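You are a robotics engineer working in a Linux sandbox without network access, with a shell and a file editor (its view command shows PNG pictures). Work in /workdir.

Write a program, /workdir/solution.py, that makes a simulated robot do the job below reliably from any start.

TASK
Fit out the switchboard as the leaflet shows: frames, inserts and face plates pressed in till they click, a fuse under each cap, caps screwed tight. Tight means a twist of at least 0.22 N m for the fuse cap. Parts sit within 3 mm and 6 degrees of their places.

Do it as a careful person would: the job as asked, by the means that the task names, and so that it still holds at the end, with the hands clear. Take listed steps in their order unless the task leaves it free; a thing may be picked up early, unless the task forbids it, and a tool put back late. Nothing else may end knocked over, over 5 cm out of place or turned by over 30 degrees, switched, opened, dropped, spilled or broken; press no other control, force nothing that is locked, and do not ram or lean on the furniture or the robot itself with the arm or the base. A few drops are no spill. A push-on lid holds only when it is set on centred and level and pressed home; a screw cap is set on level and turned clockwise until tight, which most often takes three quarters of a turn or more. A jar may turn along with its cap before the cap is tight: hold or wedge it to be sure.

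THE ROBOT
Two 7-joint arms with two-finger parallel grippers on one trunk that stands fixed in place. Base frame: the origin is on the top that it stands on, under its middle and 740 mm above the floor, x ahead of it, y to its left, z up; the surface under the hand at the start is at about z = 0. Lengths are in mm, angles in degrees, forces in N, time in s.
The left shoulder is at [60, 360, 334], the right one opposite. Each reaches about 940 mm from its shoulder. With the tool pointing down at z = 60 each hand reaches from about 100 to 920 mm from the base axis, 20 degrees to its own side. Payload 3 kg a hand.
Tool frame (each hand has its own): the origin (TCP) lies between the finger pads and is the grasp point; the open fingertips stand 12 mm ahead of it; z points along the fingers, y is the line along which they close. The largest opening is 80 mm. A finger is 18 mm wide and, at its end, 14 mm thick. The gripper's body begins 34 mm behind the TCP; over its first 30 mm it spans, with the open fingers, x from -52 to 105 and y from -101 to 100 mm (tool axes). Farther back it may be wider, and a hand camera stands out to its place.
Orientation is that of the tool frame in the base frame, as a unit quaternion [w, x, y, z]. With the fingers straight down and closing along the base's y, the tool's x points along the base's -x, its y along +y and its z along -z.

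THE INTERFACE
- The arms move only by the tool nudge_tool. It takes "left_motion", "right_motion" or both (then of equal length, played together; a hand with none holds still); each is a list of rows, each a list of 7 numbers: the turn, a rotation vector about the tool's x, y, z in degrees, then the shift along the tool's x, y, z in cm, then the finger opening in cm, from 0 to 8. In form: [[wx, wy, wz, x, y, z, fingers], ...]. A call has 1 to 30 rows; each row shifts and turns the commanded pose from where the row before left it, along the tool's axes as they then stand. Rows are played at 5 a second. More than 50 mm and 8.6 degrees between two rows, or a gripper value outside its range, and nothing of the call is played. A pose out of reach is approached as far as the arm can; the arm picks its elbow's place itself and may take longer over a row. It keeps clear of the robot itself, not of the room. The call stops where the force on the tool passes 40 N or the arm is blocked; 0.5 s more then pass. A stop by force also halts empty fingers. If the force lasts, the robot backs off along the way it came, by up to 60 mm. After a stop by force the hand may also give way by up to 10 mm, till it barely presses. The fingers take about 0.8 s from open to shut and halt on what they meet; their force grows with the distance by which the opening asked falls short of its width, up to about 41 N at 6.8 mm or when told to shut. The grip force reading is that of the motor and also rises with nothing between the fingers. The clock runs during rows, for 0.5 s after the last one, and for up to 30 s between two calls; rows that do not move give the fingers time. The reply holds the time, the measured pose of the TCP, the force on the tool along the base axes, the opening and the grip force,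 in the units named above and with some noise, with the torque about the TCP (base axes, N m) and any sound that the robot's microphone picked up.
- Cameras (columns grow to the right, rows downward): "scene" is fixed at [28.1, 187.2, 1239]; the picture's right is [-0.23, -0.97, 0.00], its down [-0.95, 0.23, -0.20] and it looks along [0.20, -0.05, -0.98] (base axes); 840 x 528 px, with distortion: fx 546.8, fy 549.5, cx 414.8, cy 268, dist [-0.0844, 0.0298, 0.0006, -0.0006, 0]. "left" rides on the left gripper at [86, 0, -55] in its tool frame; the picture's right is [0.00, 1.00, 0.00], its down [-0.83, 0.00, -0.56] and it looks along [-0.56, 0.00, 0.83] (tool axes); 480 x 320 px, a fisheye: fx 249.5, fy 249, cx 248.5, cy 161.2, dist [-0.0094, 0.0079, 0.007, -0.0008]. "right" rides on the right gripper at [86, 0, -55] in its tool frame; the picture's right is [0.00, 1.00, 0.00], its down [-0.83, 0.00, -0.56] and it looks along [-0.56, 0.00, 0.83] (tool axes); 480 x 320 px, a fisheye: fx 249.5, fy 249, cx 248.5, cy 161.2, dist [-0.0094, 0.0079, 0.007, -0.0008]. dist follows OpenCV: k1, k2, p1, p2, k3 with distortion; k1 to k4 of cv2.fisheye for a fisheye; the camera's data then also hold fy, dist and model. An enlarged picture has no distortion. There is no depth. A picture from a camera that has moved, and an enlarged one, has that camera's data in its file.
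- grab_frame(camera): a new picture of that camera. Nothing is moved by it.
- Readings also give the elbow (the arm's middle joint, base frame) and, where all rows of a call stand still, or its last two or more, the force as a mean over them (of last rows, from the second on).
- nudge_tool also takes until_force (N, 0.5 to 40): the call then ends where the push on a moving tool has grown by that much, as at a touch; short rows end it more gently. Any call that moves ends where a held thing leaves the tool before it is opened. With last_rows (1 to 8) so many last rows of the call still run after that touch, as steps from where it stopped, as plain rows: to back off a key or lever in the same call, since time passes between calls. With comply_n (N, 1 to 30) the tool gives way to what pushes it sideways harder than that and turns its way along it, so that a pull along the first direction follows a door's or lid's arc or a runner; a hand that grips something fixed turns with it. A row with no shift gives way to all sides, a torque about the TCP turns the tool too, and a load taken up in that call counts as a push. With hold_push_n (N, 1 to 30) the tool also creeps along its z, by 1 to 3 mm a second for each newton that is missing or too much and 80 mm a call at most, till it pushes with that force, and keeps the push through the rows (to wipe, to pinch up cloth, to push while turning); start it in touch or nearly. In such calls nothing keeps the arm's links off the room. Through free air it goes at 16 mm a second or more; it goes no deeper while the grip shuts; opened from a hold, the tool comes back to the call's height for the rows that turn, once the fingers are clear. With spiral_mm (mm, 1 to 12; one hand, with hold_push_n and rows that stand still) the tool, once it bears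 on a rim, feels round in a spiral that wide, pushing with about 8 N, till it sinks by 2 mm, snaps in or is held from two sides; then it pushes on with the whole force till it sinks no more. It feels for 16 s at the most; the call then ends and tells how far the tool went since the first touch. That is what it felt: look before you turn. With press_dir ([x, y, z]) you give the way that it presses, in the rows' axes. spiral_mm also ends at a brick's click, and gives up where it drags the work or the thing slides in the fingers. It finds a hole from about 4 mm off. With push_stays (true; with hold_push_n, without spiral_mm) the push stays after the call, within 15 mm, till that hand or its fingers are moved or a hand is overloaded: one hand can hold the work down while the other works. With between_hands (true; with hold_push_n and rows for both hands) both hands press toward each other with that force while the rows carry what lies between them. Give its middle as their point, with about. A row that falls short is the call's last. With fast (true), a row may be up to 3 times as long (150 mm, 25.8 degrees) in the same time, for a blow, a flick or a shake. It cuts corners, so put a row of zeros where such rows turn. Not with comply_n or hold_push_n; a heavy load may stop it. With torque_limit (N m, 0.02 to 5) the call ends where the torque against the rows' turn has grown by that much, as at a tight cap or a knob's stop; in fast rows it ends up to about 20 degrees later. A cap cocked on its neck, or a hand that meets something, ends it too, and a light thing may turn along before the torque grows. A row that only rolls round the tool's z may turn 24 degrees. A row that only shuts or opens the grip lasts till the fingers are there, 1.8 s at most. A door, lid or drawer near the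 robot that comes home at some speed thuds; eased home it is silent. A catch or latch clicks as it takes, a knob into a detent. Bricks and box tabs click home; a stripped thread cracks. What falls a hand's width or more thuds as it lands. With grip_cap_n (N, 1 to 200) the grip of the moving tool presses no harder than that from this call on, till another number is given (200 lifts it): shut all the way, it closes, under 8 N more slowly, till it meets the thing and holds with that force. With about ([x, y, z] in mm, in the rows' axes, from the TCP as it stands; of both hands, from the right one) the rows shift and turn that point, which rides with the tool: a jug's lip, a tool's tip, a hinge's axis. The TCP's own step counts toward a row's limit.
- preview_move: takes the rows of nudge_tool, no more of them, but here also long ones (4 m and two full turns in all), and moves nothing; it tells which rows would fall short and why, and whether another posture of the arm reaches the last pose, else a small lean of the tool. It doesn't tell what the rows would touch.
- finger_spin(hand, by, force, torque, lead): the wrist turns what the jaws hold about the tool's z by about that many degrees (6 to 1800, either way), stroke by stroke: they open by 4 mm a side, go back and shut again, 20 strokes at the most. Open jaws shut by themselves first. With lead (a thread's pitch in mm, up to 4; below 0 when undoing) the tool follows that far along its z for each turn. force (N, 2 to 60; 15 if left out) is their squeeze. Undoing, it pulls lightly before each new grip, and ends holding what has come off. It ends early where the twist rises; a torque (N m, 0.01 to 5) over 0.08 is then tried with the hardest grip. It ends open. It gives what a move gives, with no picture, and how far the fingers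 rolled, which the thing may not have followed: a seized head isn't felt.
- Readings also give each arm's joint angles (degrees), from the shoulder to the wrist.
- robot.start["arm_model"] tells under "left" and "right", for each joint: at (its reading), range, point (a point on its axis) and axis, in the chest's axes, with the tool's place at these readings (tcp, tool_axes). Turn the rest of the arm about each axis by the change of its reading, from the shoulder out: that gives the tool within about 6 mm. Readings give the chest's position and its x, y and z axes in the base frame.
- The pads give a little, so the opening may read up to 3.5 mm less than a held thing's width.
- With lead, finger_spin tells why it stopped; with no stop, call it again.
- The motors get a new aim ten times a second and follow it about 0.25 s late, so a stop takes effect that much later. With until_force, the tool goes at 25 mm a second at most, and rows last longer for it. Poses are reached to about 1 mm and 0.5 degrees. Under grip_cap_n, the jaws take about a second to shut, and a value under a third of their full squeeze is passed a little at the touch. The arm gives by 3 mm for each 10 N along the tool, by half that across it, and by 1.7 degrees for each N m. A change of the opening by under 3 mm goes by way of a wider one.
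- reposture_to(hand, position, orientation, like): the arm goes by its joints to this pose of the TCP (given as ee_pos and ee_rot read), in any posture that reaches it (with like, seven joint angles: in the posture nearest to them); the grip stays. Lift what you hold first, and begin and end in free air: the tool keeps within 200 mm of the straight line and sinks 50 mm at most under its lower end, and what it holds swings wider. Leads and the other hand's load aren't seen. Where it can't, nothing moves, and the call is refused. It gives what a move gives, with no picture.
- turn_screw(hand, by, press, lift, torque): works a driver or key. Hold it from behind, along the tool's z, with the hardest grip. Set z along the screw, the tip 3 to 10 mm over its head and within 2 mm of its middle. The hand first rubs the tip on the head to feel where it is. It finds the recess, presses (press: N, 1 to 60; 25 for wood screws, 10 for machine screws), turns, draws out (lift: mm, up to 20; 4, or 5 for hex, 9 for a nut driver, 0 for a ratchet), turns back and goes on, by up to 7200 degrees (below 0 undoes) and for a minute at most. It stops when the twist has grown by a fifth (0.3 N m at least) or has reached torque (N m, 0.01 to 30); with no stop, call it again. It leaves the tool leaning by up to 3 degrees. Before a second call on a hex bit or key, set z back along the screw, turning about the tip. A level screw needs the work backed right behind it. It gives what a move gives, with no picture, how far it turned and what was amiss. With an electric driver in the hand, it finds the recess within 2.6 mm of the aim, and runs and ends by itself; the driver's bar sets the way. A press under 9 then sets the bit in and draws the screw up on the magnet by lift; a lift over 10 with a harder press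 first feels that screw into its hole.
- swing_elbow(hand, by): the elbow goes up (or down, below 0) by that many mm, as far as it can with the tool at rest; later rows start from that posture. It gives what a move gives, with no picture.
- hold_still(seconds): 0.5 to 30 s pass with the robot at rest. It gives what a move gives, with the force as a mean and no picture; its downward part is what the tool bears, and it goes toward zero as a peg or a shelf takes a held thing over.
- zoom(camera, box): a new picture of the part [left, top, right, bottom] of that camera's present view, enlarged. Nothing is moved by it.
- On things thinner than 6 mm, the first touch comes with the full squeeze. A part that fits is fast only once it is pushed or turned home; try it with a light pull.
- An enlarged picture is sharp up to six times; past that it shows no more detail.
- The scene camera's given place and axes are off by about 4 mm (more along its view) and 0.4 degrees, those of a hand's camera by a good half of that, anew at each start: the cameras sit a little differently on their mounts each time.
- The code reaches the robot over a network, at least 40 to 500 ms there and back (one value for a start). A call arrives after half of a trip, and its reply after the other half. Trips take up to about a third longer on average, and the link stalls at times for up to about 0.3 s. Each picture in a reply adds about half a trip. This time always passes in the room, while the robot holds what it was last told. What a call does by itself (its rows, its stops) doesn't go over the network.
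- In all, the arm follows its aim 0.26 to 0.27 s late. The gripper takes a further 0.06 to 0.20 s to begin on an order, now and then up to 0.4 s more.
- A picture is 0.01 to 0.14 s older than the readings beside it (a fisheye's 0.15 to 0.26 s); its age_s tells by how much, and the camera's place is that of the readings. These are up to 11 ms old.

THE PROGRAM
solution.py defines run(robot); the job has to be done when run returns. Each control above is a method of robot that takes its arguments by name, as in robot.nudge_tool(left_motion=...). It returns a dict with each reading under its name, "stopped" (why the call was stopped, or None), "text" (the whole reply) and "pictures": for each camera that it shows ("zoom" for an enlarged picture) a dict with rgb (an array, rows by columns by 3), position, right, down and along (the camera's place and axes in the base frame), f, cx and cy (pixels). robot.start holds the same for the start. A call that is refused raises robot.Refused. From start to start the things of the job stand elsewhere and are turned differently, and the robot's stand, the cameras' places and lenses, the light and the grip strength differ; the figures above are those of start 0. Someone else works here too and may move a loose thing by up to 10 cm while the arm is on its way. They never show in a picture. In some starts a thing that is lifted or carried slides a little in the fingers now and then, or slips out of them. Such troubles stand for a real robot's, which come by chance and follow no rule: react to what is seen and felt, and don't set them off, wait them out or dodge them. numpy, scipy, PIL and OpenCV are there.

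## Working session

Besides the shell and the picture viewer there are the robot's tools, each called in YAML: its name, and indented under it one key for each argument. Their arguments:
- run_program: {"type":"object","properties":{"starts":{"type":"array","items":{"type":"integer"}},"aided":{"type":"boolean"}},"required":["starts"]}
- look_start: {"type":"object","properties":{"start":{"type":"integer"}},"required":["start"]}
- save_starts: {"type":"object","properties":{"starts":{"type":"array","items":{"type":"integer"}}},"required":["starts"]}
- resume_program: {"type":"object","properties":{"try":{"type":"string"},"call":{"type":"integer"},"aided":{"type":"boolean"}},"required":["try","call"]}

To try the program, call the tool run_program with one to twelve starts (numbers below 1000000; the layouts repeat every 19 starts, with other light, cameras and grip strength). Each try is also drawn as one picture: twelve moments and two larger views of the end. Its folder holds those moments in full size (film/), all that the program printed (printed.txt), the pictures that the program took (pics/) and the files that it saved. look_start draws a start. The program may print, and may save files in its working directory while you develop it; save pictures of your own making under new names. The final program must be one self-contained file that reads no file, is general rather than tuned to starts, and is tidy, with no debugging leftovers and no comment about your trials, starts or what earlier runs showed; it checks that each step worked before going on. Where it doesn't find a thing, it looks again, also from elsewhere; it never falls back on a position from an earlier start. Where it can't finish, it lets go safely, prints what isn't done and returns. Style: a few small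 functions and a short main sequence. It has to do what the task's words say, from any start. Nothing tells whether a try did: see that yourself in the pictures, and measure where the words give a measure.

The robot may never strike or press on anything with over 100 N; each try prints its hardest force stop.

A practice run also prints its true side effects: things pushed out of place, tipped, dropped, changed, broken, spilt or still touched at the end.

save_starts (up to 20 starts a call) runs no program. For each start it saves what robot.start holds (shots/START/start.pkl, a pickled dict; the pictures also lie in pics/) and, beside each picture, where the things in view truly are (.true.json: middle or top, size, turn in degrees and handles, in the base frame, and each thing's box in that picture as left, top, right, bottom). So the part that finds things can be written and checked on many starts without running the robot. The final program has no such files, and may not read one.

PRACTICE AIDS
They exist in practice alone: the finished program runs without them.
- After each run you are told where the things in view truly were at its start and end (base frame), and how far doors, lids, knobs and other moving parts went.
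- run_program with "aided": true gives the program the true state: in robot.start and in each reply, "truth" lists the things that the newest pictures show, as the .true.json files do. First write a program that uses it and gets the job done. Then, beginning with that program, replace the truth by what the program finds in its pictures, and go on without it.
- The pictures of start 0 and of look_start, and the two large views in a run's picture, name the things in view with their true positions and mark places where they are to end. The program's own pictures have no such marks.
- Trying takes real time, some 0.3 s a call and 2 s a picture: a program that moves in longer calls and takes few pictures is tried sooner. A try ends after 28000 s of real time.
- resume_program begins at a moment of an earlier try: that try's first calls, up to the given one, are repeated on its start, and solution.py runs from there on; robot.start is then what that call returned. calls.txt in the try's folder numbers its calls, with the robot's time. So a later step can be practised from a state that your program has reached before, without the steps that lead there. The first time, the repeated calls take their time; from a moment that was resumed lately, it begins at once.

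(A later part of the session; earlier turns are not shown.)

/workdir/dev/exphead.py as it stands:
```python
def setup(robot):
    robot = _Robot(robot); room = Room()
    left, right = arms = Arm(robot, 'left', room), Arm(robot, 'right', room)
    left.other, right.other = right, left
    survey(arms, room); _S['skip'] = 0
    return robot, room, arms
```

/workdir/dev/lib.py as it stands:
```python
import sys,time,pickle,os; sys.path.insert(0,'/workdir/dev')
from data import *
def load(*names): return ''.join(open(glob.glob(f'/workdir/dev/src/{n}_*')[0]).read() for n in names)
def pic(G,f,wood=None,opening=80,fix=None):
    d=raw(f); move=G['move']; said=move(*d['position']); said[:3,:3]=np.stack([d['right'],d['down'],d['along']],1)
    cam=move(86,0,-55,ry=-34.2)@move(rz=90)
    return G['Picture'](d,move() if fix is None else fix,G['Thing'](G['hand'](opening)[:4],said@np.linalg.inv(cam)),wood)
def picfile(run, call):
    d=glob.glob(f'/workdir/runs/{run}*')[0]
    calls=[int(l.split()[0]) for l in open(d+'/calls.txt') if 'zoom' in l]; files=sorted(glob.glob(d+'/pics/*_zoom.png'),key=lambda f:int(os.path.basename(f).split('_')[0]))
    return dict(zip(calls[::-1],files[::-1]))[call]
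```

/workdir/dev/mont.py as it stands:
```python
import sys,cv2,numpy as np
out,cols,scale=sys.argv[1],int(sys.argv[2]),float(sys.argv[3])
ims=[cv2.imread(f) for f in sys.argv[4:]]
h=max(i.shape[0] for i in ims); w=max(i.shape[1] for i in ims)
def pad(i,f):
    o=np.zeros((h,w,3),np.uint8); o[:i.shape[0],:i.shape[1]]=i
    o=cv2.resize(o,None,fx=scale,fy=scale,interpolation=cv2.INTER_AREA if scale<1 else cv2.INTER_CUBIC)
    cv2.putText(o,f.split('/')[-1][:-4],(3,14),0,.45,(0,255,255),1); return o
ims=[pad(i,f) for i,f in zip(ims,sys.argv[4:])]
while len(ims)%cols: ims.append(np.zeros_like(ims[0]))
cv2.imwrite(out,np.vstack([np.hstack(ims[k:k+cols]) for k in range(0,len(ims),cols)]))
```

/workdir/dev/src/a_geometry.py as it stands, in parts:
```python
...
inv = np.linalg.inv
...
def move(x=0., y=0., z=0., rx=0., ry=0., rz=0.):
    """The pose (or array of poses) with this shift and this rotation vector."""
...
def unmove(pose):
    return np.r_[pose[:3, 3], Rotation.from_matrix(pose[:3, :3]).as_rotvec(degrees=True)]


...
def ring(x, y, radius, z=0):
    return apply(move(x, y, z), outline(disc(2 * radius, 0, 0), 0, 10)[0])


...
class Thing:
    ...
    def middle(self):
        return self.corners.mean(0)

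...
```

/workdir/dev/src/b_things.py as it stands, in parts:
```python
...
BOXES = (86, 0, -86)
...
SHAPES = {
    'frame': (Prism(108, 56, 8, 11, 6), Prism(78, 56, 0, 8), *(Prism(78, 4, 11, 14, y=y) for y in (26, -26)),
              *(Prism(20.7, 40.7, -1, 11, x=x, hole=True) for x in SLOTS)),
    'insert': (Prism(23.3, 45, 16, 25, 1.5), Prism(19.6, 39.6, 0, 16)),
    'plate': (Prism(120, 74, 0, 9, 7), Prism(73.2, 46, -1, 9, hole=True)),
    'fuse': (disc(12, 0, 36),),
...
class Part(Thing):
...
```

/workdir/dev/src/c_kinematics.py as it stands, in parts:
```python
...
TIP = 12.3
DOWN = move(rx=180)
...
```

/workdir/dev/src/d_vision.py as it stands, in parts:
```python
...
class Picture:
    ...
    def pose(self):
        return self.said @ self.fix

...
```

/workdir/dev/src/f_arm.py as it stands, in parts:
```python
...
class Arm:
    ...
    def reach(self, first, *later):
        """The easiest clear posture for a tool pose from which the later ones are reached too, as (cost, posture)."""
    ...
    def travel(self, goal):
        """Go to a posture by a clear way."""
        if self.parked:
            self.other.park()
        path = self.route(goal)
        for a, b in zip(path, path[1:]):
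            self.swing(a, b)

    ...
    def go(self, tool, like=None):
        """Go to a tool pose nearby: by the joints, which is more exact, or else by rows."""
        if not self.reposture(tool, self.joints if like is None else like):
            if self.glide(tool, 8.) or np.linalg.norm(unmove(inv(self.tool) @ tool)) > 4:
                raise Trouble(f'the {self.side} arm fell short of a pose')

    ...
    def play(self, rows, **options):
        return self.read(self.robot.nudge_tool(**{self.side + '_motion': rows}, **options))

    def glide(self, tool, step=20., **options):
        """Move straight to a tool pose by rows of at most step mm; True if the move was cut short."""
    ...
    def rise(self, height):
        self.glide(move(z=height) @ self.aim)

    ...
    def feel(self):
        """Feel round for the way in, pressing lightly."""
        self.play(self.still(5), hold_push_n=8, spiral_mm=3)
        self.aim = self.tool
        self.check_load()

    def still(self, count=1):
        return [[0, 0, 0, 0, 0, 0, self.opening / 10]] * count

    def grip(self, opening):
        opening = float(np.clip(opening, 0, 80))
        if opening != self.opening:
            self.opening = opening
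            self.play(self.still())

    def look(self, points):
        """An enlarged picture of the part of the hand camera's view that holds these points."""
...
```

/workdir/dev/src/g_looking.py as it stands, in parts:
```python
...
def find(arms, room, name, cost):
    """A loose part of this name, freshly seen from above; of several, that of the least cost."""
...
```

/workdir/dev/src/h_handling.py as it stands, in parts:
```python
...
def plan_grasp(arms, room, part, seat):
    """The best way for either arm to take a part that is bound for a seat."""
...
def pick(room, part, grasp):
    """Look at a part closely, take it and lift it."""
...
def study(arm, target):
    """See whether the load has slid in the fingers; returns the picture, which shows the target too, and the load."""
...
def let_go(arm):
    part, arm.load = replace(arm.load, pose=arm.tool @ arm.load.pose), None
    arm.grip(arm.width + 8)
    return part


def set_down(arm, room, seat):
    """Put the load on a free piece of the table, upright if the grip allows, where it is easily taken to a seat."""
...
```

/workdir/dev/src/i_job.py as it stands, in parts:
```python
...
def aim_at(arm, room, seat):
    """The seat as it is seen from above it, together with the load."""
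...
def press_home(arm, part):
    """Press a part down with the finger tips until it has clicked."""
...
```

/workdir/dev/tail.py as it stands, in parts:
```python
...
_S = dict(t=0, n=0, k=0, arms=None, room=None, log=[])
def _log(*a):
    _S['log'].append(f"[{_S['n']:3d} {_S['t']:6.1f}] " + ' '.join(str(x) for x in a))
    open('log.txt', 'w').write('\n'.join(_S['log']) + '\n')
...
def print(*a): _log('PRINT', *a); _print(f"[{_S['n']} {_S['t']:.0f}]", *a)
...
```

```bash
cd /workdir; cat > /tmp/lib1.py <<'EOF'
def near_tool(arm, pose):
    return min([pose @ move(rz=t) @ DOWN for t in (0, 180)], key=lambda t: np.linalg.norm(t - arm.tool))
def press(arm, seat):
    _S['ref'] = seat[:3, 3] + [0, 0, TIP]; arm.heard = ''
    arm.aim = arm.tool; arm.rise(20); arm.grip(52)
    tool = near_tool(arm, seat @ move(z=9 + TIP))
    arm.go(move(z=14) @ tool); arm.go(move(z=3) @ tool)
    arm.play(arm.still(20), hold_push_n=30, comply_n=2); arm.aim = arm.tool
    arm.go(move(z=14) @ tool)
    return 'snap' in arm.heard
def take(arm, room, seat):
    arm.grip(80); tool = near_tool(arm, seat @ move(z=2.3 + TIP))
    arm.go(move(z=20) @ tool); arm.go(tool); arm.grip(0)
    arm.load = Part(SHAPES['plate'], inv(tool) @ seat, 'plate'); arm.rise(50)
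def put(arm, room, seat):
    seat = min([seat, seat @ move(rz=180)], key=lambda s: np.linalg.norm(s @ inv(arm.load.pose) - arm.tool))
    tool = seat @ inv(arm.load.pose)
    q = arm.reach(move(z=55) @ tool, tool)[1]; arm.travel(q)
    arm.go(move(z=25) @ tool); seen = aim_at(arm, room, seat); tool = seen @ inv(arm.load.pose)
    arm.go(move(z=8) @ tool); arm.go(move(z=4.5) @ tool)
    arm.feel()
    let_go(arm)
EOF
cat /tmp/lib1.py > /tmp/e1.py; cat >> /tmp/e1.py <<'EOF'
def run(robot):
    robot, room, arms = setup(robot)
    arm = arms[1]; arm.opening = 52.
    arm.rise(40)
    blank = Part(SHAPES['insert'], room.board.pose @ move(-25.8, -86, 39), 'insert')
    _S['ref'] = blank.pose[:3, 3] + [0, 0, 25 + TIP]
    arm.go(near_tool(arm, blank.pose @ move(z=70)))
    try: press_home(arm, blank)
    except Trouble as e: _log(e)
    arm.rise(50)
    seat = room.board.pose @ move(-1.3, 86, 52)
    arm.go(near_tool(arm, seat @ move(z=50)))
    if press(arm, seat): return
    take(arm, room, seat)
    seat = room.board.pose @ move(-1.3, -86, 52)
    put(arm, room, seat)
    press(arm, seat)
    arm.rise(60)
    arm.look(ring(*seat[:2, 3], 65, 60))
    room.fitted.append(Part(SHAPES['plate'], seat, 'plate'))
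    room.loose = [p for p in room.loose if p.kind != 'plate'] + [Part(SHAPES['plate'], move(399, -196, rz=90), 'plate', .9)]
    seat = room.board.pose @ move(-1.3, 86, 52)
    part = find(arms, room, 'plate', lambda p: np.linalg.norm(p.middle[:2] - [399, -196]))
    g = plan_grasp(arms, room, part, seat); pick(room, part, g)
    put(g.arm, room, seat); press(g.arm, seat)
    arm.rise(60)
    arm.look(ring(*seat[:2, 3], 65, 60))
EOF
dev/exp /tmp/e1.py
```

```text
1375 solution.py
```

resume_program:
  try: "028_start8"
  call: 468

```text
start 8: the program ran to its end; ended at 971 s after 61 calls; force stops 0; side effects: none; picture: runs/031_start8/film.png
truly, at the start (base frame, mm): cartridge fuse middle [78.0, -58.0, 18.0], turned 87.0 degrees; cartridge fuse middle [578.0, -195.0, 18.0], turned -81.0 degrees; black mounting frame middle [320.0, 596.0, 7.0], turned -5.0 degrees; socket insert middle [181.0, 75.0, 13.0], turned 157.0 degrees; socket insert middle [411.0, -140.0, 13.0], turned -120.0 degrees; socket insert middle [500.0, -127.0, 13.0], turned -91.0 degrees; face plate middle [502.0, 374.0, 5.0], turned -87.0 degrees; grey mounting frame middle [73.0, 545.0, 7.0], turned -20.0 degrees; switch insert middle [591.0, -17.0, 13.0], turned -71.0 degrees; pilot lamp middle [347.0, -226.0, 13.0], turned 60.0 degrees; switch insert middle [179.0, -46.0, 13.0], turned -175.0 degrees; face plate middle [487.0, 518.0, 5.0], turned -80.0 degrees; green mounting frame middle [288.0, 471.0, 7.0], turned 59.0 degrees; blank insert middle [468.0, 116.0, 13.0], turned 140.0 degrees; bell push middle [604.0, -106.0, 13.0], turned -103.0 degrees; blank insert middle [254.0, -87.0, 13.0], turned -36.0 degrees
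truly, at the end (base frame, mm): cartridge fuse middle [78.0, -58.0, 18.0], turned 87.0 degrees; cartridge fuse middle [578.0, -195.0, 18.0], turned -81.0 degrees; black mounting frame middle [340.0, 328.0, 51.0], turned -90.0 degrees; socket insert middle [364.0, 328.0, 52.0], turned -89.0 degrees; socket insert middle [340.0, 328.0, 52.0], turned -90.0 degrees; socket insert middle [316.0, 328.0, 52.0], turned 90.0 degrees; face plate middle [325.0, 327.0, 60.0], turned 90.0 degrees; grey mounting frame middle [340.0, 242.0, 51.0], turned 90.0 degrees; switch insert middle [316.0, 242.0, 52.0], turned 91.0 degrees; pilot lamp middle [340.0, 242.0, 52.0], turned 90.0 degrees; switch insert middle [364.0, 242.0, 52.0], turned -90.0 degrees; face plate middle [600.0, -76.0, 5.0], turned 180.0 degrees; green mounting frame middle [340.0, 156.0, 51.0], turned -90.0 degrees; blank insert middle [364.0, 156.0, 52.0], turned 90.0 degrees; bell push middle [340.0, 156.0, 52.0], turned -90.0 degrees; blank insert middle [316.0, 156.0, 52.0], turned 91.0 degrees
```

```bash
cd /workdir; cut -c1-230 runs/031*/log.txt | tail -n +2 | sed -E 's/ +/ /g'
```

```text
[386 854.6] nudge_ r rel [-0.2 0.5 20.5] F [0.1, -0.4, 0.7] w 52.0 
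[387 856.0] nudge_ r rel [-0.7 0.4 20.4] F [0.2, -1.0, 0.0] w 30.1 
[388 857.1] repost r rel [ 0. 0.4 16.9] F [-0.9, 0.7, -0.1] w 30.1 
[389 861.0] nudge_ r until_=6 rel [0.3 0.1 0.2] F [1.0, -0.2, 0.1] w 29.6 row 14: F changed by as much as wa heard: snap
[391 864.9] repost r rel [ 22.8 172.9 25.5] F [0.2, 0.2, -0.5] w 30.0 
[394 868.5] repost r rel [ 0.6 0.8 23.5] F [0.5, 0.0, -0.5] w 51.9 
[395 869.7] repost r rel [-0. -0.2 12.2] F [-0.3, 0.0, 0.0] w 51.9 
[396 874.6] nudge_ r rel [0.7 0.2 9.2] F [1.2, 2.5, 29.8] w 51.9 
[397 875.7] repost r rel [ 0.3 -0.7 22.2] F [0.2, -0.6, -0.8] w 51.9 
[398 877.2] nudge_ r rel [-0.2 0.3 23.1] F [0.1, 0.0, -0.5] w 79.9 
[399 878.3] repost r rel [-0.3 0.3 21.8] F [-0.1, -0.2, -0.1] w 79.9 
[400 879.5] repost r rel [0.2 0.5 2.2] F [0.2, 0.3, 0.0] w 79.9 
[401 881.6] nudge_ r rel [0.3 0.3 2.2] F [0.1, -0.6, -0.5] w 73.1 
[405 886.8] measure plate [ 2.09 -0.19 -0. 0.05 -0. -0. ] sup 0.74
[405 886.8] seat [ 0.36 0.37 0.02 0. -0.01 -0.32] level 66.6
[406 889.4] repost r rel [ 0.3 -0.4 7.5] F [1.1, 0.9, -0.5] w 73.1 
[407 890.5] repost r rel [ 0.1 -0.1 5.5] F [-1.0, 0.0, 2.8] w 73.1 
[408 895.2] nudge_ r spiral=3 rel [-1.1 -0.3 -0.1] F [0.3, -0.8, 0.7] w 73.1 row 5: it sank and bears again, or went: [-1.2, -0.6, -5.5] heard: snap
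[409 896.4] nudge_ r rel [-1.3 -0.1 -0.1] F [-1.1, 0.3, 0.2] w 79.9 
[410 897.5] nudge_ r rel [-0.9 0.1 22.4] F [-0.1, 0.5, -0.8] w 79.9 
[411 899.0] nudge_ r rel [-0.8 0.4 22.5] F [0.3, -0.3, 0.1] w 52.0 
[412 900.1] repost r rel [-0.2 0.2 22.7] F [0.9, 0.3, -0.2] w 52.0 
[413 901.2] repost r rel [ 0. 0. 11.8] F [0.8, -0.1, 0.8] w 52.0 
[414 906.0] nudge_ r rel [-0.1 0.5 9.2] F [-0.3, -0.9, 28.8] w 52.3 
[415 907.3] repost r rel [ 0. -0.2 23. ] F [0.1, -0.4, 0.3] w 51.7 
[420 914.9] look 399 -196 [ 397. -196. 349.]
[420 914.9] found plate [ 399. -196. 0. 0. 0. 90.] score 0.89 [-0.33 -0.03 0.62 0.57 nan]
[420 914.9] grasp right cost 3 w 74 80 ready z [-0. 0. -1.] hover 55 [ 24. 8. 1. 160. -1. 12. -64.]
[423 920.9] measure plate [-0.3 0.14 0. 0. 0. -0.07] sup 0.87
[425 925.7] nudge_ r until_=5 [398.2, -195.3, 15.9] F [0.2, 0.2, 0.4] w 79.7 
[432 936.7] measure plate [ 0.56 -0.25 0. -0.01 -0.02 -0.14] sup 0.68
[432 936.7] seat [ 0.7 -0.09 -0. 0. -0.04 0.05] level 66.5
[433 938.9] repost r rel [-0.4 -0.2 7.8] F [0.7, -0.3, 0.2] w 73.4 
[434 940.0] repost r rel [ 0.2 -0.1 5.2] F [-0.6, 0.3, 2.5] w 73.4 
[435 956.6] nudge_ r spiral=3 rel [-12.4 -0.5 3.2] F [-0.2, 1.4, 2.0] w 73.4 went: [-12.5, -0.8, -1.8]
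[436 957.8] nudge_ r rel [-11.6 -2. 2.1] F [1.3, -0.3, -0.2] w 80.2 
[437 959.1] nudge_ r rel [-12.2 -2.8 24.2] F [-0.3, -0.6, -0.1] w 80.2 
[438 960.6] nudge_ r rel [-12. -2.7 24.4] F [0.3, 0.1, -0.2] w 51.9 
[439 961.7] repost r rel [-0.5 0.1 22.7] F [0.8, 0.7, 0.9] w 51.9 
[440 962.7] repost r rel [-0.1 0.5 14. ] F [-1.6, 0.5, 2.7] w 51.9 
[441 967.6] nudge_ r rel [-0.1 1.3 12.6] F [-2.0, 0.7, 30.2] w 51.9 
[442 968.7] repost r rel [-0.4 -0.3 22.7] F [0.7, -0.5, 0.0] w 51.9 
```

```bash
cd /workdir; cat /tmp/lib1.py > /tmp/e1.py; cat >> /tmp/e1.py <<'EOF'
def rows_to(arm, poses):
    poses = np.array([arm.aim, *poses])
    return np.array([[*row[3:], *row[:3] / 10, arm.opening / 10] for row in map(unmove, inv(poses[:-1]) @ poses[1:])]).tolist()
def hook(arm, seat, tilt=3):
    at = lambda x, y, z, t: seat @ move(x, y, z + 6.5, ry=t) @ move(z=-6.5) @ inv(arm.load.pose)
    arm.go(at(3, 0, 9.5, tilt))
    arm.play(rows_to(arm, [at(3, y, 9.5, tilt) for y in (0,0,0,0,0, .5,1,1.5,2,1.5,1,.5,0,-.5,-1,-1.5,-2,-1.5,-1,-.5,0,0,0)]), hold_push_n=3); arm.aim = arm.tool
    here = inv(seat) @ arm.tool @ arm.load.pose
    arm.glide(move(*(seat[:3, 0] * -7)) @ arm.aim, .5, hold_push_n=3, until_force=6); arm.aim = arm.tool
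    pivot = arm.tool @ arm.load.pose @ move(z=6.5)
    arm.glide(pivot @ move(ry=-tilt) @ inv(pivot) @ arm.aim, hold_push_n=3); arm.aim = arm.tool
    arm.play(arm.still(8), hold_push_n=8, comply_n=2); arm.aim = arm.tool
def run(robot):
    robot, room, arms = setup(robot)
    arm = arms[1]; arm.opening = 52.
    seat = room.board.pose @ move(-1.3, 86, 52)
    _S['ref'] = seat[:3, 3] + [0, 0, TIP + 2.3]
    arm.rise(20)
    take(arm, room, seat)
    seat = min([seat, seat @ move(rz=180)], key=lambda s: np.linalg.norm(s @ inv(arm.load.pose) - arm.tool))
    for dx, dy, rz in ((1.5, 1.2, 0), (-1.5, -1.2, .7), (-1.5, 1.2, -.7)):
        _log('HOOK', dx, dy, rz)
        arm.go(move(z=15) @ seat @ inv(arm.load.pose))
        hook(arm, seat @ move(dx, dy, rz=rz))
        _log('   end', unmove(inv(seat) @ arm.tool @ arm.load.pose))
        arm.rise(15)
    for dx, dy, rz in ((1.5, 1.2, 0), (-1.5, -1.2, .5), (-1.5, 0, 0), (1.5, 0, 0)):
        _log('SPIRAL', dx, dy, rz)
        arm.go(move(z=15) @ seat @ inv(arm.load.pose))
        arm.go(move(z=7) @ seat @ move(dx, dy, rz=rz) @ inv(arm.load.pose))
        arm.play(arm.still(5), hold_push_n=3, spiral_mm=3); arm.aim = arm.tool
        _log('   end', unmove(inv(seat) @ arm.tool @ arm.load.pose))
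        arm.rise(15)
        arm.go(move(z=25) @ seat @ inv(arm.load.pose)); study(arm, seat)
EOF
dev/exp /tmp/e1.py
```

```text
1382 solution.py
```

resume_program:
  try: "028_start8"
  call: 468

```text
start 8: the program ran to its end; ended at 951 s after 51 calls; force stops 0; side effects: board cover is still touched; picture: runs/032_start8/film.png
truly, at the start (base frame, mm): cartridge fuse middle [78.0, -58.0, 18.0], turned 87.0 degrees; cartridge fuse middle [578.0, -195.0, 18.0], turned -81.0 degrees; black mounting frame middle [320.0, 596.0, 7.0], turned -5.0 degrees; socket insert middle [181.0, 75.0, 13.0], turned 157.0 degrees; socket insert middle [411.0, -140.0, 13.0], turned -120.0 degrees; socket insert middle [500.0, -127.0, 13.0], turned -91.0 degrees; face plate middle [502.0, 374.0, 5.0], turned -87.0 degrees; grey mounting frame middle [73.0, 545.0, 7.0], turned -20.0 degrees; switch insert middle [591.0, -17.0, 13.0], turned -71.0 degrees; pilot lamp middle [347.0, -226.0, 13.0], turned 60.0 degrees; switch insert middle [179.0, -46.0, 13.0], turned -175.0 degrees; face plate middle [487.0, 518.0, 5.0], turned -80.0 degrees; green mounting frame middle [288.0, 471.0, 7.0], turned 59.0 degrees; blank insert middle [468.0, 116.0, 13.0], turned 140.0 degrees; bell push middle [604.0, -106.0, 13.0], turned -103.0 degrees; blank insert middle [254.0, -87.0, 13.0], turned -36.0 degrees
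truly, at the end (base frame, mm): cartridge fuse middle [78.0, -58.0, 18.0], turned 87.0 degrees; cartridge fuse middle [578.0, -195.0, 18.0], turned -81.0 degrees; black mounting frame middle [340.0, 328.0, 51.0], turned -90.0 degrees; socket insert middle [364.0, 328.0, 52.0], turned -89.0 degrees; socket insert middle [340.0, 328.0, 52.0], turned -90.0 degrees; socket insert middle [316.0, 328.0, 52.0], turned 90.0 degrees; face plate middle [399.0, -196.0, 5.0], turned 180.0 degrees; grey mounting frame middle [340.0, 242.0, 51.0], turned 90.0 degrees; switch insert middle [316.0, 242.0, 52.0], turned 91.0 degrees; pilot lamp middle [340.0, 242.0, 52.0], turned 90.0 degrees; switch insert middle [364.0, 242.0, 52.0], turned -90.0 degrees; face plate middle [600.0, -76.0, 5.0], turned 180.0 degrees; green mounting frame middle [340.0, 156.0, 51.0], turned -90.0 degrees; blank insert middle [364.0, 156.0, 52.0], turned 90.0 degrees; bell push middle [340.0, 156.0, 52.0], turned -90.0 degrees; blank insert middle [314.0, 155.0, 60.0], turned 90.0 degrees
```

```bash
cd /workdir; cut -c1-230 runs/032*/log.txt | tail -n +2 | sed -E 's/ +/ /g'
```

```text
[384 851.0] nudge_ r rel [ 3.2 -0.5 13.3] F [-0.2, 0.6, 1.1] w 52.0 
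[385 852.4] nudge_ r rel [ 3. -0.4 13.1] F [0.2, 0.5, -0.1] w 80.2 
[386 853.5] repost r rel [ 0.7 0. 19.8] F [0.8, -0.1, 0.4] w 80.2 
[387 854.6] repost r rel [0.7 0.3 0.6] F [0.3, -0.1, 0.4] w 80.2 
[388 856.4] nudge_ r rel [ 0.5 -0.2 0.3] F [-0.2, 0.1, 0.1] w 73.4 
[389 857.8] HOOK 1.5 1.2 0
[390 859.0] repost r rel [ 0.7 0.8 15.5] F [-0.5, -0.5, 0.7] w 73.4 
[391 860.1] repost r rel [4.4 1.3 9.2] F [-1.0, 0.2, -0.1] w 73.4 
[392 865.6] nudge_ r rel [4.5 0.6 3.5] F [-1.8, -4.2, 4.3] w 73.4 
[393 869.5] nudge_ r until_=6 rel [0.4 0.4 3.1] F [1.8, -0.2, 0.5] w 73.4 row 15: F changed by as much as wa
[394 870.5] nudge_ r rel [-0.2 0.3 1.8] F [1.2, -0.5, -1.5] w 73.4 
[395 873.0] nudge_ r rel [-0.3 0.5 -0. ] F [0.4, -2.0, 8.4] w 73.4 
[395 873.0] end [-0.23 0.52 -0. -0.12 -0.34 -0.04]
[396 874.1] nudge_ r rel [-0.6 -0.8 11. ] F [0.1, 1.3, -0.5] w 73.4 
[396 874.1] HOOK -1.5 -1.2 0.7
[397 875.2] repost r rel [-0.2 -0.4 14.8] F [1.0, 0.1, 0.2] w 73.4 
[398 876.4] repost r rel [ 2.1 -1.2 9.3] F [0.6, -0.6, -0.8] w 73.4 
[399 882.0] nudge_ r rel [ 1.5 -0.8 3.6] F [-0.5, 0.5, 3.4] w 73.4 
[400 884.7] nudge_ r until_=6 rel [ 0.2 -0.7 3.1] F [0.9, 1.2, 0.2] w 73.4 row 10: F changed by as much as wa
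[401 885.7] nudge_ r rel [-0.2 -0.7 1.7] F [0.2, -0.5, -0.6] w 73.4 
[402 888.2] nudge_ r rel [0.1 0.1 0.1] F [-0.1, -2.3, 7.4] w 73.4 
[402 888.2] end [ 0.17 0.11 0.1 -0.12 -0.34 0.31]
[403 889.2] nudge_ r rel [ 0.8 -0.7 10.1] F [0.1, -0.3, -0.8] w 73.4 
[403 889.2] HOOK -1.5 1.2 -0.7
[404 890.3] repost r rel [-0.1 -0.2 14.8] F [0.5, -0.2, 0.1] w 73.4 
[405 891.5] repost r rel [2.2 1.1 9.3] F [-0.2, 0.2, 0.3] w 73.4 
[406 897.0] nudge_ r rel [1.9 0.3 3.6] F [0.4, -4.6, 4.8] w 73.4 
[407 900.0] nudge_ r until_=6 rel [0.3 0.3 3.1] F [0.3, -1.1, 0.8] w 73.4 row 11: F changed by as much as wa
[408 901.1] nudge_ r rel [-0.1 0.4 2.3] F [0.5, -0.1, 0.3] w 73.4 
[409 903.5] nudge_ r rel [-0. 0.5 -0. ] F [-1.0, -1.5, 7.1] w 73.4 
[409 903.5] end [ 0.01 0.51 -0. -0.11 -0.11 -0.27]
[410 904.7] nudge_ r rel [-1.2 -0.1 9. ] F [-0.6, 0.4, -1.0] w 73.4 
[410 904.7] SPIRAL 1.5 1.2 0
[411 905.8] repost r rel [ 0.2 -0.4 14.7] F [0.3, -0.4, -0.5] w 73.4 
[412 906.9] repost r rel [1.6 1.6 7.3] F [-0.6, -0.6, -0.3] w 73.4 
[413 911.5] nudge_ r spiral=3 rel [0.1 0.3 0.2] F [0.8, 0.1, 0.2] w 73.4 row 5: it sank and bears again, or went: [-1.4, -1.5, -5.7]
[413 911.5] end [ 0.11 0.31 0.2 -0.11 -0.11 -0.27]
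[414 912.5] nudge_ r rel [-0. 0.6 13.8] F [0.1, 0.1, -0.4] w 73.4 
[415 913.6] repost r rel [ 0.3 0.3 25. ] F [0.1, 0.1, -0.6] w 73.4 
[416 913.6] measure plate [ 1.75 -0.15 -0. 0.04 -0.02 0.05] sup 0.65
[416 913.6] SPIRAL -1.5 -1.2 0.5
[417 915.6] repost r rel [-0. 0.4 14.8] F [-0.3, 0.4, -0.3] w 73.4 
[418 916.7] repost r rel [-0.7 -1.7 6.3] F [-0.7, -0.5, -0.8] w 73.4 
[419 928.6] nudge_ r spiral=3 rel [ 0.4 -0.1 -0. ] F [0.4, -0.2, 0.2] w 73.4 row 5: it sank and bears again, or went: [1.2, 1.1, -5.6]
[419 928.6] end [ 0.38 -0.09 -0. -0.11 -0. 0.42]
[420 929.6] nudge_ r rel [ 0.4 0.1 14.6] F [0.4, 0.5, -0.2] w 73.4 
[421 930.8] repost r rel [ 0.2 0.2 24.6] F [0.1, 0.8, 0.8] w 73.4 
[422 930.8] measure plate [ 1.92 -0.06 0. 0.05 -0.06 0.01] sup 0.67
[422 930.8] SPIRAL -1.5 0 0
[423 932.5] repost r rel [ 0.5 0.1 15. ] F [-0.5, -0.2, -0.1] w 73.4 
[424 933.6] repost r rel [-1.1 -0.3 6.8] F [-0.3, -0.3, 0.1] w 73.4 
[425 937.8] nudge_ r spiral=3 rel [ 0.2 -0.5 -0. ] F [0.7, 0.2, 0.6] w 73.4 row 5: it sank and bears again, or went: [0.9, -0.6, -5.6]
[425 937.8] end [ 0.21 -0.49 -0. -0.11 -0.11 0.42]
[426 938.8] nudge_ r rel [ 0.2 -2.3 14.3] F [-0.5, -0.1, 0.1] w 73.4 
[427 940.0] repost r rel [-0.2 -0.1 25.2] F [0.3, 1.0, -0.5] w 73.4 
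[428 940.0] measure plate [ 1.93 -0.17 0. 0.05 -0.07 -0. ] sup 0.67
[428 940.0] SPIRAL 1.5 0 0
[429 941.7] repost r rel [ 0.1 0. 15.3] F [0.0, 0.1, 0.6] w 73.4 
[430 942.8] repost r rel [1.5 0. 7.2] F [0.2, -0.8, 1.5] w 73.4 
[431 947.6] nudge_ r spiral=3 rel [ 0.4 0. -0. ] F [-0.5, 0.4, 1.5] w 73.4 row 5: it sank and bears again, or went: [-1.1, -0.1, -5.5]
[431 947.6] end [ 0.41 0.01 -0. -0.11 -0.11 -0.04]
[432 948.9] nudge_ r rel [ 0.8 0.3 15.1] F [-0.6, -0.3, 0.1] w 73.4 
[433 949.9] repost r rel [-0.4 -0.3 24.6] F [-0.4, -0.3, 0.2] w 73.4 
[434 949.9] measure plate [ 1.88 -0.1 0. 0.05 -0.08 0.04] sup 0.67
```

```bash
cd /workdir; sed -i 's/    arm.go(move(z=8) @ tool); arm.go(move(z=4.5) @ tool)/    arm.go(move(z=7) @ tool)/; s/^    arm.feel()$/    arm.heard = ""; arm.play(arm.still(5), hold_push_n=3, spiral_mm=3); arm.aim = arm.tool\n    if "snap" not in arm.heard: arm.play(arm.still(10), hold_push_n=15, comply_n=2); arm.aim = arm.tool/; s/^    let_go(arm)$/    if "snap" in arm.heard: room.fitted.append(let_go(arm))\n    arm.rise(55); return arm.load is None/' /tmp/lib1.py; cat /tmp/lib1.py > /tmp/e1.py; cat >> /tmp/e1.py <<'EOF'
def run(robot):
    robot, room, arms = setup(robot)
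    arm = arms[1]; arm.opening = 52.
    seats = [room.board.pose @ move(-1.3, y, 52) for y in BOXES]
    _S['ref'] = seats[0][:3, 3] + [0, 0, TIP + 2.3]
    room.loose = [p for p in room.loose if p.kind != 'plate'] + [Part(SHAPES['plate'], move(x, y, rz=90), 'plate', .9) for x, y in ((399, -196), (600, -76))]
    arm.rise(20)
    take(arm, room, seats[0])
    set_down(arm, room, seats[0])
    for xy, order in (((600, -76), (0, 1)), ((399, -196), (0,))):
        part = find(arms, room, 'plate', lambda p: np.linalg.norm(p.middle[:2] - xy))
        g = plan_grasp([arm], room, part, seats[0]); pick(room, part, g)
        for k in order:
            _log('TRY', xy, k)
            if put(arm, room, seats[k]): break
        if arm.load: set_down(arm, room, seats[0])
EOF
dev/exp /tmp/e1.py
```

```text
1366 solution.py
```

resume_program:
  try: "028_start8"
  call: 468

```text
start 8: the program ran to its end; ended at 1021 s after 76 calls; force stops 0; side effects: none; picture: runs/033_start8/film.png
truly, at the start (base frame, mm): cartridge fuse middle [78.0, -58.0, 18.0], turned 87.0 degrees; cartridge fuse middle [578.0, -195.0, 18.0], turned -81.0 degrees; black mounting frame middle [320.0, 596.0, 7.0], turned -5.0 degrees; socket insert middle [181.0, 75.0, 13.0], turned 157.0 degrees; socket insert middle [411.0, -140.0, 13.0], turned -120.0 degrees; socket insert middle [500.0, -127.0, 13.0], turned -91.0 degrees; face plate middle [502.0, 374.0, 5.0], turned -87.0 degrees; grey mounting frame middle [73.0, 545.0, 7.0], turned -20.0 degrees; switch insert middle [591.0, -17.0, 13.0], turned -71.0 degrees; pilot lamp middle [347.0, -226.0, 13.0], turned 60.0 degrees; switch insert middle [179.0, -46.0, 13.0], turned -175.0 degrees; face plate middle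 [487.0, 518.0, 5.0], turned -80.0 degrees; green mounting frame middle [288.0, 471.0, 7.0], turned 59.0 degrees; blank insert middle [468.0, 116.0, 13.0], turned 140.0 degrees; bell push middle [604.0, -106.0, 13.0], turned -103.0 degrees; blank insert middle [254.0, -87.0, 13.0], turned -36.0 degrees
truly, at the end (base frame, mm): cartridge fuse middle [78.0, -58.0, 18.0], turned 87.0 degrees; cartridge fuse middle [578.0, -195.0, 18.0], turned -81.0 degrees; socket insert middle [364.0, 328.0, 52.0], turned -89.0 degrees; face plate middle [601.0, -75.0, 5.0], turned 180.0 degrees; grey mounting frame middle [340.0, 242.0, 51.0], turned 90.0 degrees; switch insert middle [316.0, 242.0, 52.0], turned 91.0 degrees; pilot lamp middle [340.0, 242.0, 52.0], turned 90.0 degrees; switch insert middle [364.0, 242.0, 52.0], turned -90.0 degrees; face plate middle [159.0, 165.0, 5.0], turned -180.0 degrees; green mounting frame middle [340.0, 156.0, 51.0], turned -90.0 degrees; blank insert middle [364.0, 156.0, 52.0], turned 90.0 degrees; bell push middle [340.0, 156.0, 52.0], turned -90.0 degrees; blank insert middle [314.0, 155.0, 60.0], turned 90.0 degrees; face plate middle [561.0, -397.0, 5.0], turned -180.0 degrees; fuse cap middle [207.0, 11.0, 15.0], turned -133.0 degrees; fuse cap middle [208.0, -184.0, 15.0], turned 167.0 degrees
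```

```bash
cd /workdir; cut -c1-230 runs/033*/log.txt | tail -n +2 | sed -E 's/ +/ /g' | grep -v "rel \[ *-\?[0-9][0-9]"
```

```text
[384 851.0] nudge_ r rel [ 3.2 -0.5 13.3] F [-0.2, 0.6, 1.1] w 52.0 
[385 852.4] nudge_ r rel [ 3. -0.4 13.1] F [0.2, 0.5, -0.1] w 80.2 
[386 853.5] repost r rel [ 0.7 0. 19.8] F [0.8, -0.1, 0.4] w 80.2 
[387 854.6] repost r rel [0.7 0.3 0.6] F [0.3, -0.1, 0.4] w 80.2 
[388 856.6] nudge_ r rel [ 0.5 -0.2 0.3] F [-0.2, 0.1, 0.0] w 73.4 
[392 863.0] measure plate [-0.26 -0.26 -0. 0.04 -0.08 0.13] sup 0.72
[397 872.5] set down [ 560.7 -395.1 0.4 -0.1 -0.1 -90. ]
[400 877.8] look 600 -76 [598. -75. 348.]
[400 877.8] found plate [600. -75. 0. 0. 0. 90.] score 0.90 [-0.33 -0.04 0.62 0.63 nan]
[400 877.8] grasp right cost 3 w 74 80 ready z [-0. 0. -1.] hover 55 [ 25. 33. 3. 113. -3. 33. -60.]
[403 883.3] measure plate [ 0.17 -0.05 -0. 0. 0. -0.29] sup 0.89
[405 888.0] nudge_ r until_=5 [600.7, -75.4, 14.7] F [0.0, -0.2, -0.5] w 79.9 
[408 892.4] TRY (600, -76) 0
[413 900.3] measure plate [ 0.58 -0.02 0. 0. -0.07 0.21] sup 0.67
[413 900.3] seat [ 0.61 -0.17 0.02 -0.02 -0.03 0.2 ] level 66.3
[414 902.5] repost r rel [ 0.1 -0.1 6.9] F [0.3, -0.3, -0.2] w 73.6 
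[415 910.2] nudge_ r spiral=3 rel [0. 0.6 5. ] F [-0.7, -1.4, 1.1] w 73.6 row 5: it sank and bears again, or went: [0.0, 0.3, -0.9]
[416 913.1] nudge_ r rel [0.3 0.7 3.6] F [-0.5, -0.1, 15.3] w 73.6 
[417 914.6] TRY (600, -76) 1
[419 917.5] repost r rel [ 0.3 -85.5 25.2] F [0.1, 0.6, -1.4] w 73.6 
[420 917.5] measure plate [ 0.89 -0.3 0. 0. -0.06 0.2 ] sup 0.58
[420 917.5] seat [ 0.41 -0.24 0.07 -0. -0.02 -0.04] level 66.4
[421 919.6] repost r rel [-0.4 -0.3 6.8] F [-0.1, 0.0, 0.2] w 73.6 
[422 937.5] nudge_ r spiral=3 rel [-4.1 0.4 3.3] F [1.5, -2.2, 3.1] w 73.6 went: [-4.3, 0.2, -1.3]
[423 940.3] nudge_ r rel [-4.2 0.5 3.2] F [-1.3, -0.8, 15.0] w 73.6 
[427 946.0] measure plate [ 0.3 -0.1 0. 0. -0.06 0.05] sup 0.58
[432 955.1] set down [159.2 164.6 1.7 -0.3 0.1 90.2]
[434 957.8] look 399 -196 [ 398. -194. 349.]
[434 957.8] found plate [ 399. -196. 0. 0. 0. 90.] score 0.86 [-0.33 -0.04 0.63 0.57 nan]
[434 957.8] grasp right cost 4 w 74 80 ready z [-0. 0. -1.] hover 55 [ 24. 8. 1. 160. -1. 12. -64.]
[437 964.1] measure plate [-0.16 -0.05 -0. 0. 0. -0.12] sup 0.88
[439 969.0] nudge_ r until_=5 [398.5, -196.3, 14.7] F [0.5, 0.5, 0.0] w 80.1 
[442 973.5] TRY (399, -196) 0
[446 980.0] measure plate [ 1.18 -0.33 0. -0.01 0.03 0.17] sup 0.66
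[446 980.0] seat [ 0.39 -0.49 -0.01 0. -0.05 0.13] level 66.8
[447 982.2] repost r rel [-0.2 0.3 7.2] F [0.4, -0.3, 0.3] w 73.3 
[448 999.9] nudge_ r spiral=3 rel [-4.1 0.8 4.4] F [-0.6, -0.4, 2.4] w 73.3 went: [-4.0, 0.2, -1.2]
[449 1002.7] nudge_ r rel [-3.8 0.9 3.2] F [-0.6, 0.1, 13.7] w 73.3 
[454 1011.5] measure plate [ 0.72 0.13 0. -0.02 -0.06 0.12] sup 0.57
[459 1020.6] set down [600.7 -74.7 1.6 -0.1 -0. 89.8]
```

```bash
cd /workdir; cat > /tmp/v.py <<'EOF'
from lib import *
import subprocess
fs=[picfile('028_start8',c) for c in (392,410,448,66,106,147)]
print(fs)
subprocess.run(['python','dev/mont.py','/tmp/m.png','3','1.3',*fs])
EOF
dev/py /tmp/v.py
```

```text
['/workdir/runs/028_start8/pics/440_zoom.png', '/workdir/runs/028_start8/pics/458_zoom.png', '/workdir/runs/028_start8/pics/498_zoom.png', '/workdir/runs/028_start8/pics/085_zoom.png', '/workdir/runs/028_start8/pics/132_zoom.png', '/workdir/runs/028_start8/pics/178_zoom.png']
```

View /tmp/m.png

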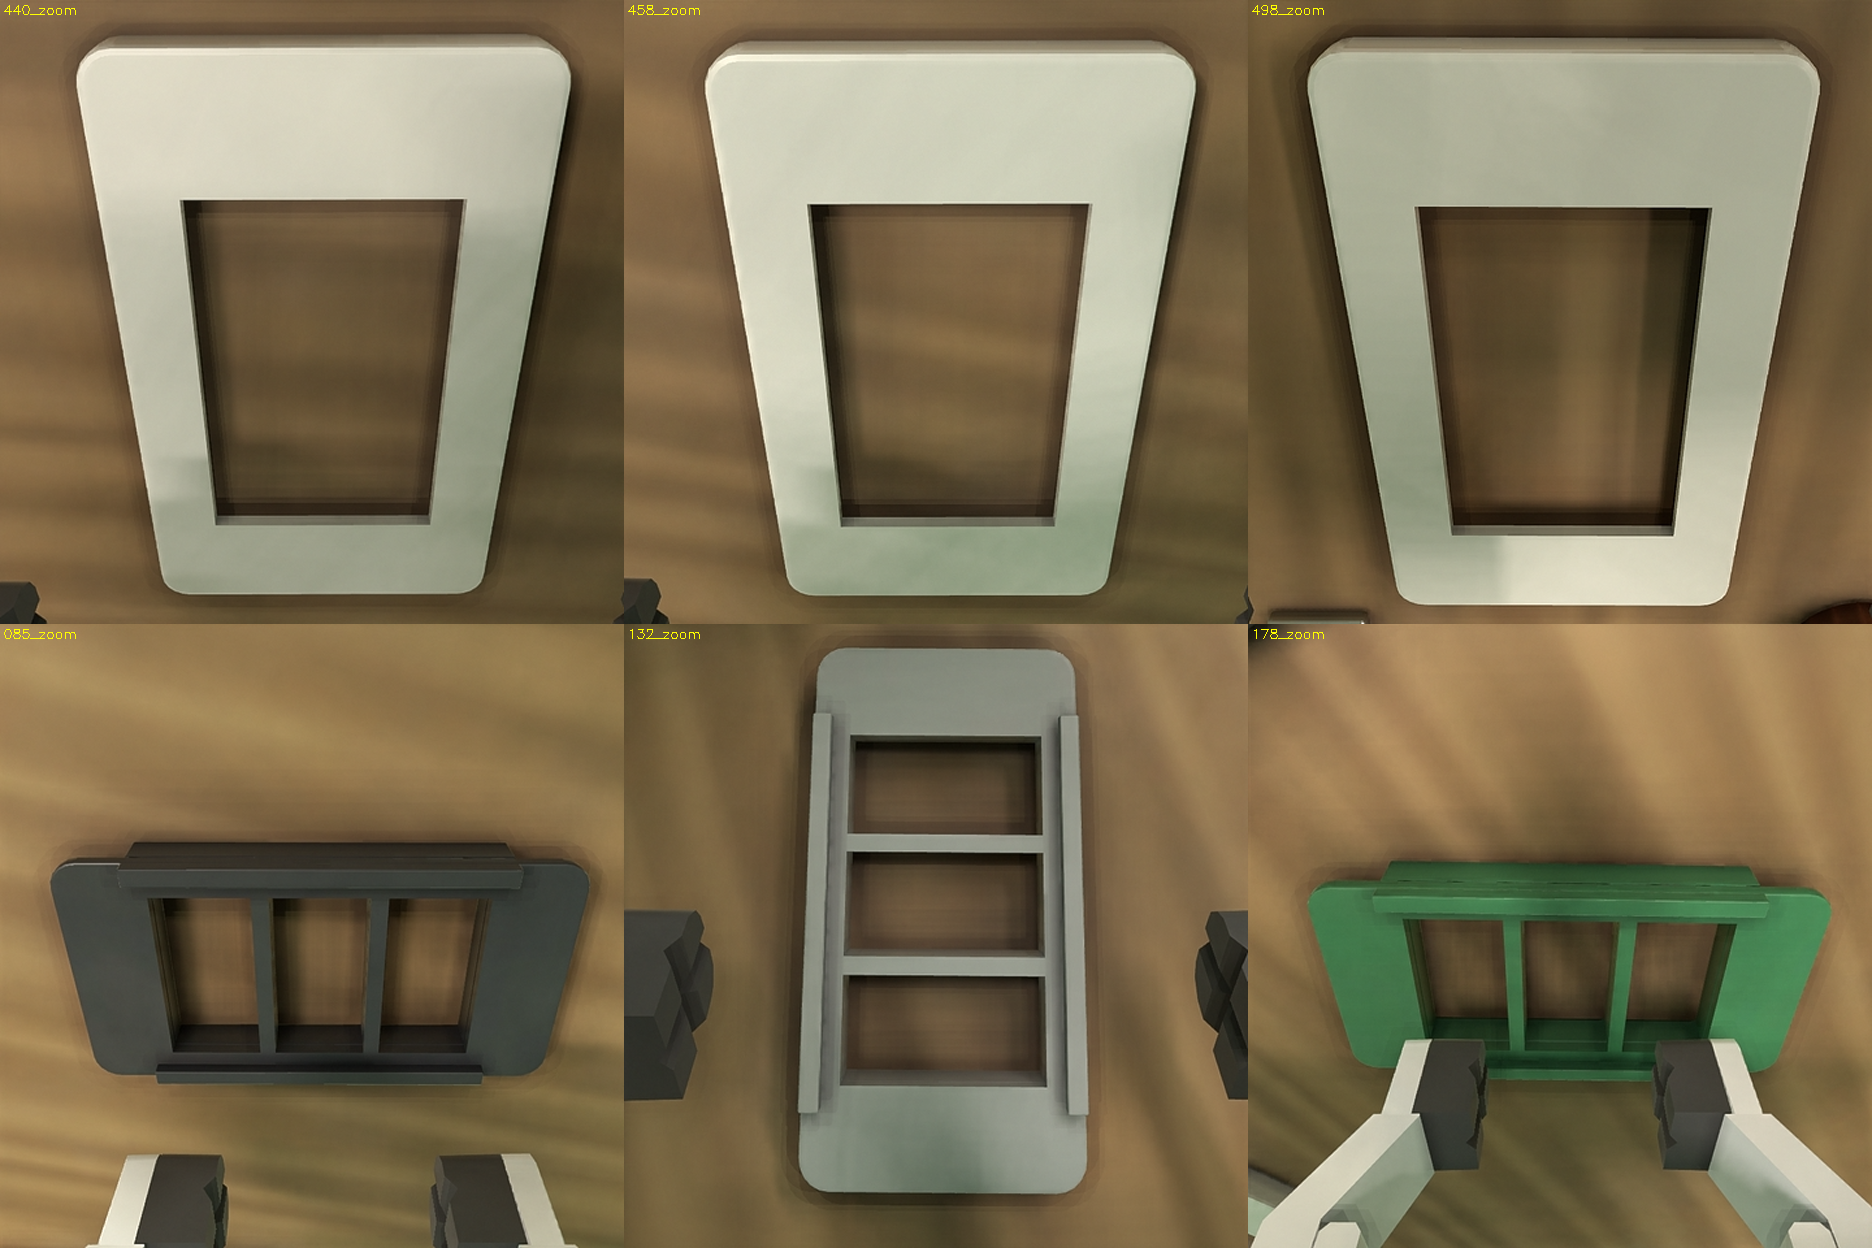

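```bash
cd /workdir; cat >> /tmp/lib1.py <<'EOF'
def rows_to(arm, poses):
    poses = np.array([arm.aim, *poses])
    return np.array([[*row[3:], *row[:3] / 10, arm.opening / 10] for row in map(unmove, inv(poses[:-1]) @ poses[1:])]).tolist()
def hook(arm, seat, tilt=3):
    at = lambda x, y, z, t: seat @ move(x, y, z + 6.5, ry=t) @ move(z=-6.5) @ inv(arm.load.pose)
    arm.go(at(3, 0, 9.5, tilt))
    arm.play(rows_to(arm, [at(3, y, 9.5, tilt) for y in (0,0,0,0,0, .5,1,1.5,2,1.5,1,.5,0,-.5,-1,-1.5,-2,-1.5,-1,-.5,0,0,0)]), hold_push_n=3); arm.aim = arm.tool
    arm.glide(move(*(seat[:3, 0] * -8)) @ arm.aim, .5, hold_push_n=3, until_force=6); arm.aim = arm.tool
    pivot = arm.tool @ arm.load.pose @ move(z=6.5)
    arm.glide(pivot @ move(ry=-tilt) @ inv(pivot) @ arm.aim, hold_push_n=3); arm.aim = arm.tool
    arm.play(arm.still(8), hold_push_n=8, comply_n=2); arm.aim = arm.tool
def put(arm, room, seat):
    seat = min([seat, seat @ move(rz=180)], key=lambda s: np.linalg.norm(s @ inv(arm.load.pose) - arm.tool))
    tool = seat @ inv(arm.load.pose); _S['ref'] = tool[:3, 3]
    q = arm.reach(move(z=55) @ tool, tool)[1]; arm.travel(q)
    arm.go(move(z=25) @ tool); study(arm, seat); tool = seat @ inv(arm.load.pose)
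    arm.heard = ""; hook(arm, seat)
    _log('   end', unmove(inv(seat) @ arm.tool @ arm.load.pose), 'torque', arm.robot.r.hold_still(seconds=.5)['right_wrist_torque'])
    arm.look(ring(*seat[:2, 3], 65, 60))
    if "snap" in arm.heard: room.fitted.append(let_go(arm))
    arm.rise(55); return arm.load is None
EOF
sed -n '/^def run/,$p' /tmp/e1.py > /tmp/r.py; cat /tmp/lib1.py /tmp/r.py > /tmp/e1.py; dev/exp /tmp/e1.py; grep "^\[415" runs/033*/log.txt | cut -c1-400; grep -o "it sank and bears.*" -r runs/0*/printed.txt | head -2
```

```text
1387 solution.py
[415  910.2]     nudge_ r spiral=3 rel [0.  0.6 5. ] F [-0.7, -1.4, 1.1] w 73.6 row 5: it sank and bears again, or went: [0.0, 0.3, -0.9]
runs/009_start2/printed.txt:it sank and bears again, or is held from two sides; the comm ['the left tool went since the first touch: [-2.3, -0.7, -6.5]']
runs/010_start2/printed.txt:it sank and bears again, or is held from two sides; the comm ['the left tool went since the first touch: [0.0, 0.0, -0.4]']
```

resume_program:
  try: "028_start8"
  call: 468

```text
start 8: the program ran to its end; ended at 995 s after 80 calls; force stops 0; side effects: none; picture: runs/034_start8/film.png
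truly, at the start (base frame, mm): cartridge fuse middle [78.0, -58.0, 18.0], turned 87.0 degrees; cartridge fuse middle [578.0, -195.0, 18.0], turned -81.0 degrees; black mounting frame middle [320.0, 596.0, 7.0], turned -5.0 degrees; socket insert middle [181.0, 75.0, 13.0], turned 157.0 degrees; socket insert middle [411.0, -140.0, 13.0], turned -120.0 degrees; socket insert middle [500.0, -127.0, 13.0], turned -91.0 degrees; face plate middle [502.0, 374.0, 5.0], turned -87.0 degrees; grey mounting frame middle [73.0, 545.0, 7.0], turned -20.0 degrees; switch insert middle [591.0, -17.0, 13.0], turned -71.0 degrees; pilot lamp middle [347.0, -226.0, 13.0], turned 60.0 degrees; switch insert middle [179.0, -46.0, 13.0], turned -175.0 degrees; face plate middle [487.0, 518.0, 5.0], turned -80.0 degrees; green mounting frame middle [288.0, 471.0, 7.0], turned 59.0 degrees; blank insert middle [468.0, 116.0, 13.0], turned 140.0 degrees; bell push middle [604.0, -106.0, 13.0], turned -103.0 degrees; blank insert middle [254.0, -87.0, 13.0], turned -36.0 degrees
truly, at the end (base frame, mm): cartridge fuse middle [78.0, -58.0, 18.0], turned 87.0 degrees; cartridge fuse middle [578.0, -195.0, 18.0], turned -81.0 degrees; black mounting frame middle [340.0, 328.0, 51.0], turned -90.0 degrees; socket insert middle [364.0, 328.0, 52.0], turned -89.0 degrees; face plate middle [161.0, 164.0, 5.0], turned 180.0 degrees; grey mounting frame middle [340.0, 242.0, 51.0], turned 90.0 degrees; switch insert middle [316.0, 242.0, 52.0], turned 91.0 degrees; pilot lamp middle [340.0, 242.0, 52.0], turned 90.0 degrees; switch insert middle [364.0, 242.0, 52.0], turned -90.0 degrees; face plate middle [340.0, 242.0, 57.0], turned 90.0 degrees; green mounting frame middle [340.0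, 156.0, 51.0], turned -90.0 degrees; blank insert middle [364.0, 156.0, 52.0], turned 90.0 degrees; bell push middle [340.0, 156.0, 52.0], turned -90.0 degrees; blank insert middle [314.0, 155.0, 60.0], turned 90.0 degrees; face plate middle [561.0, -398.0, 5.0], turned 180.0 degrees; fuse cap middle [207.0, 11.0, 15.0], turned -133.0 degrees
```

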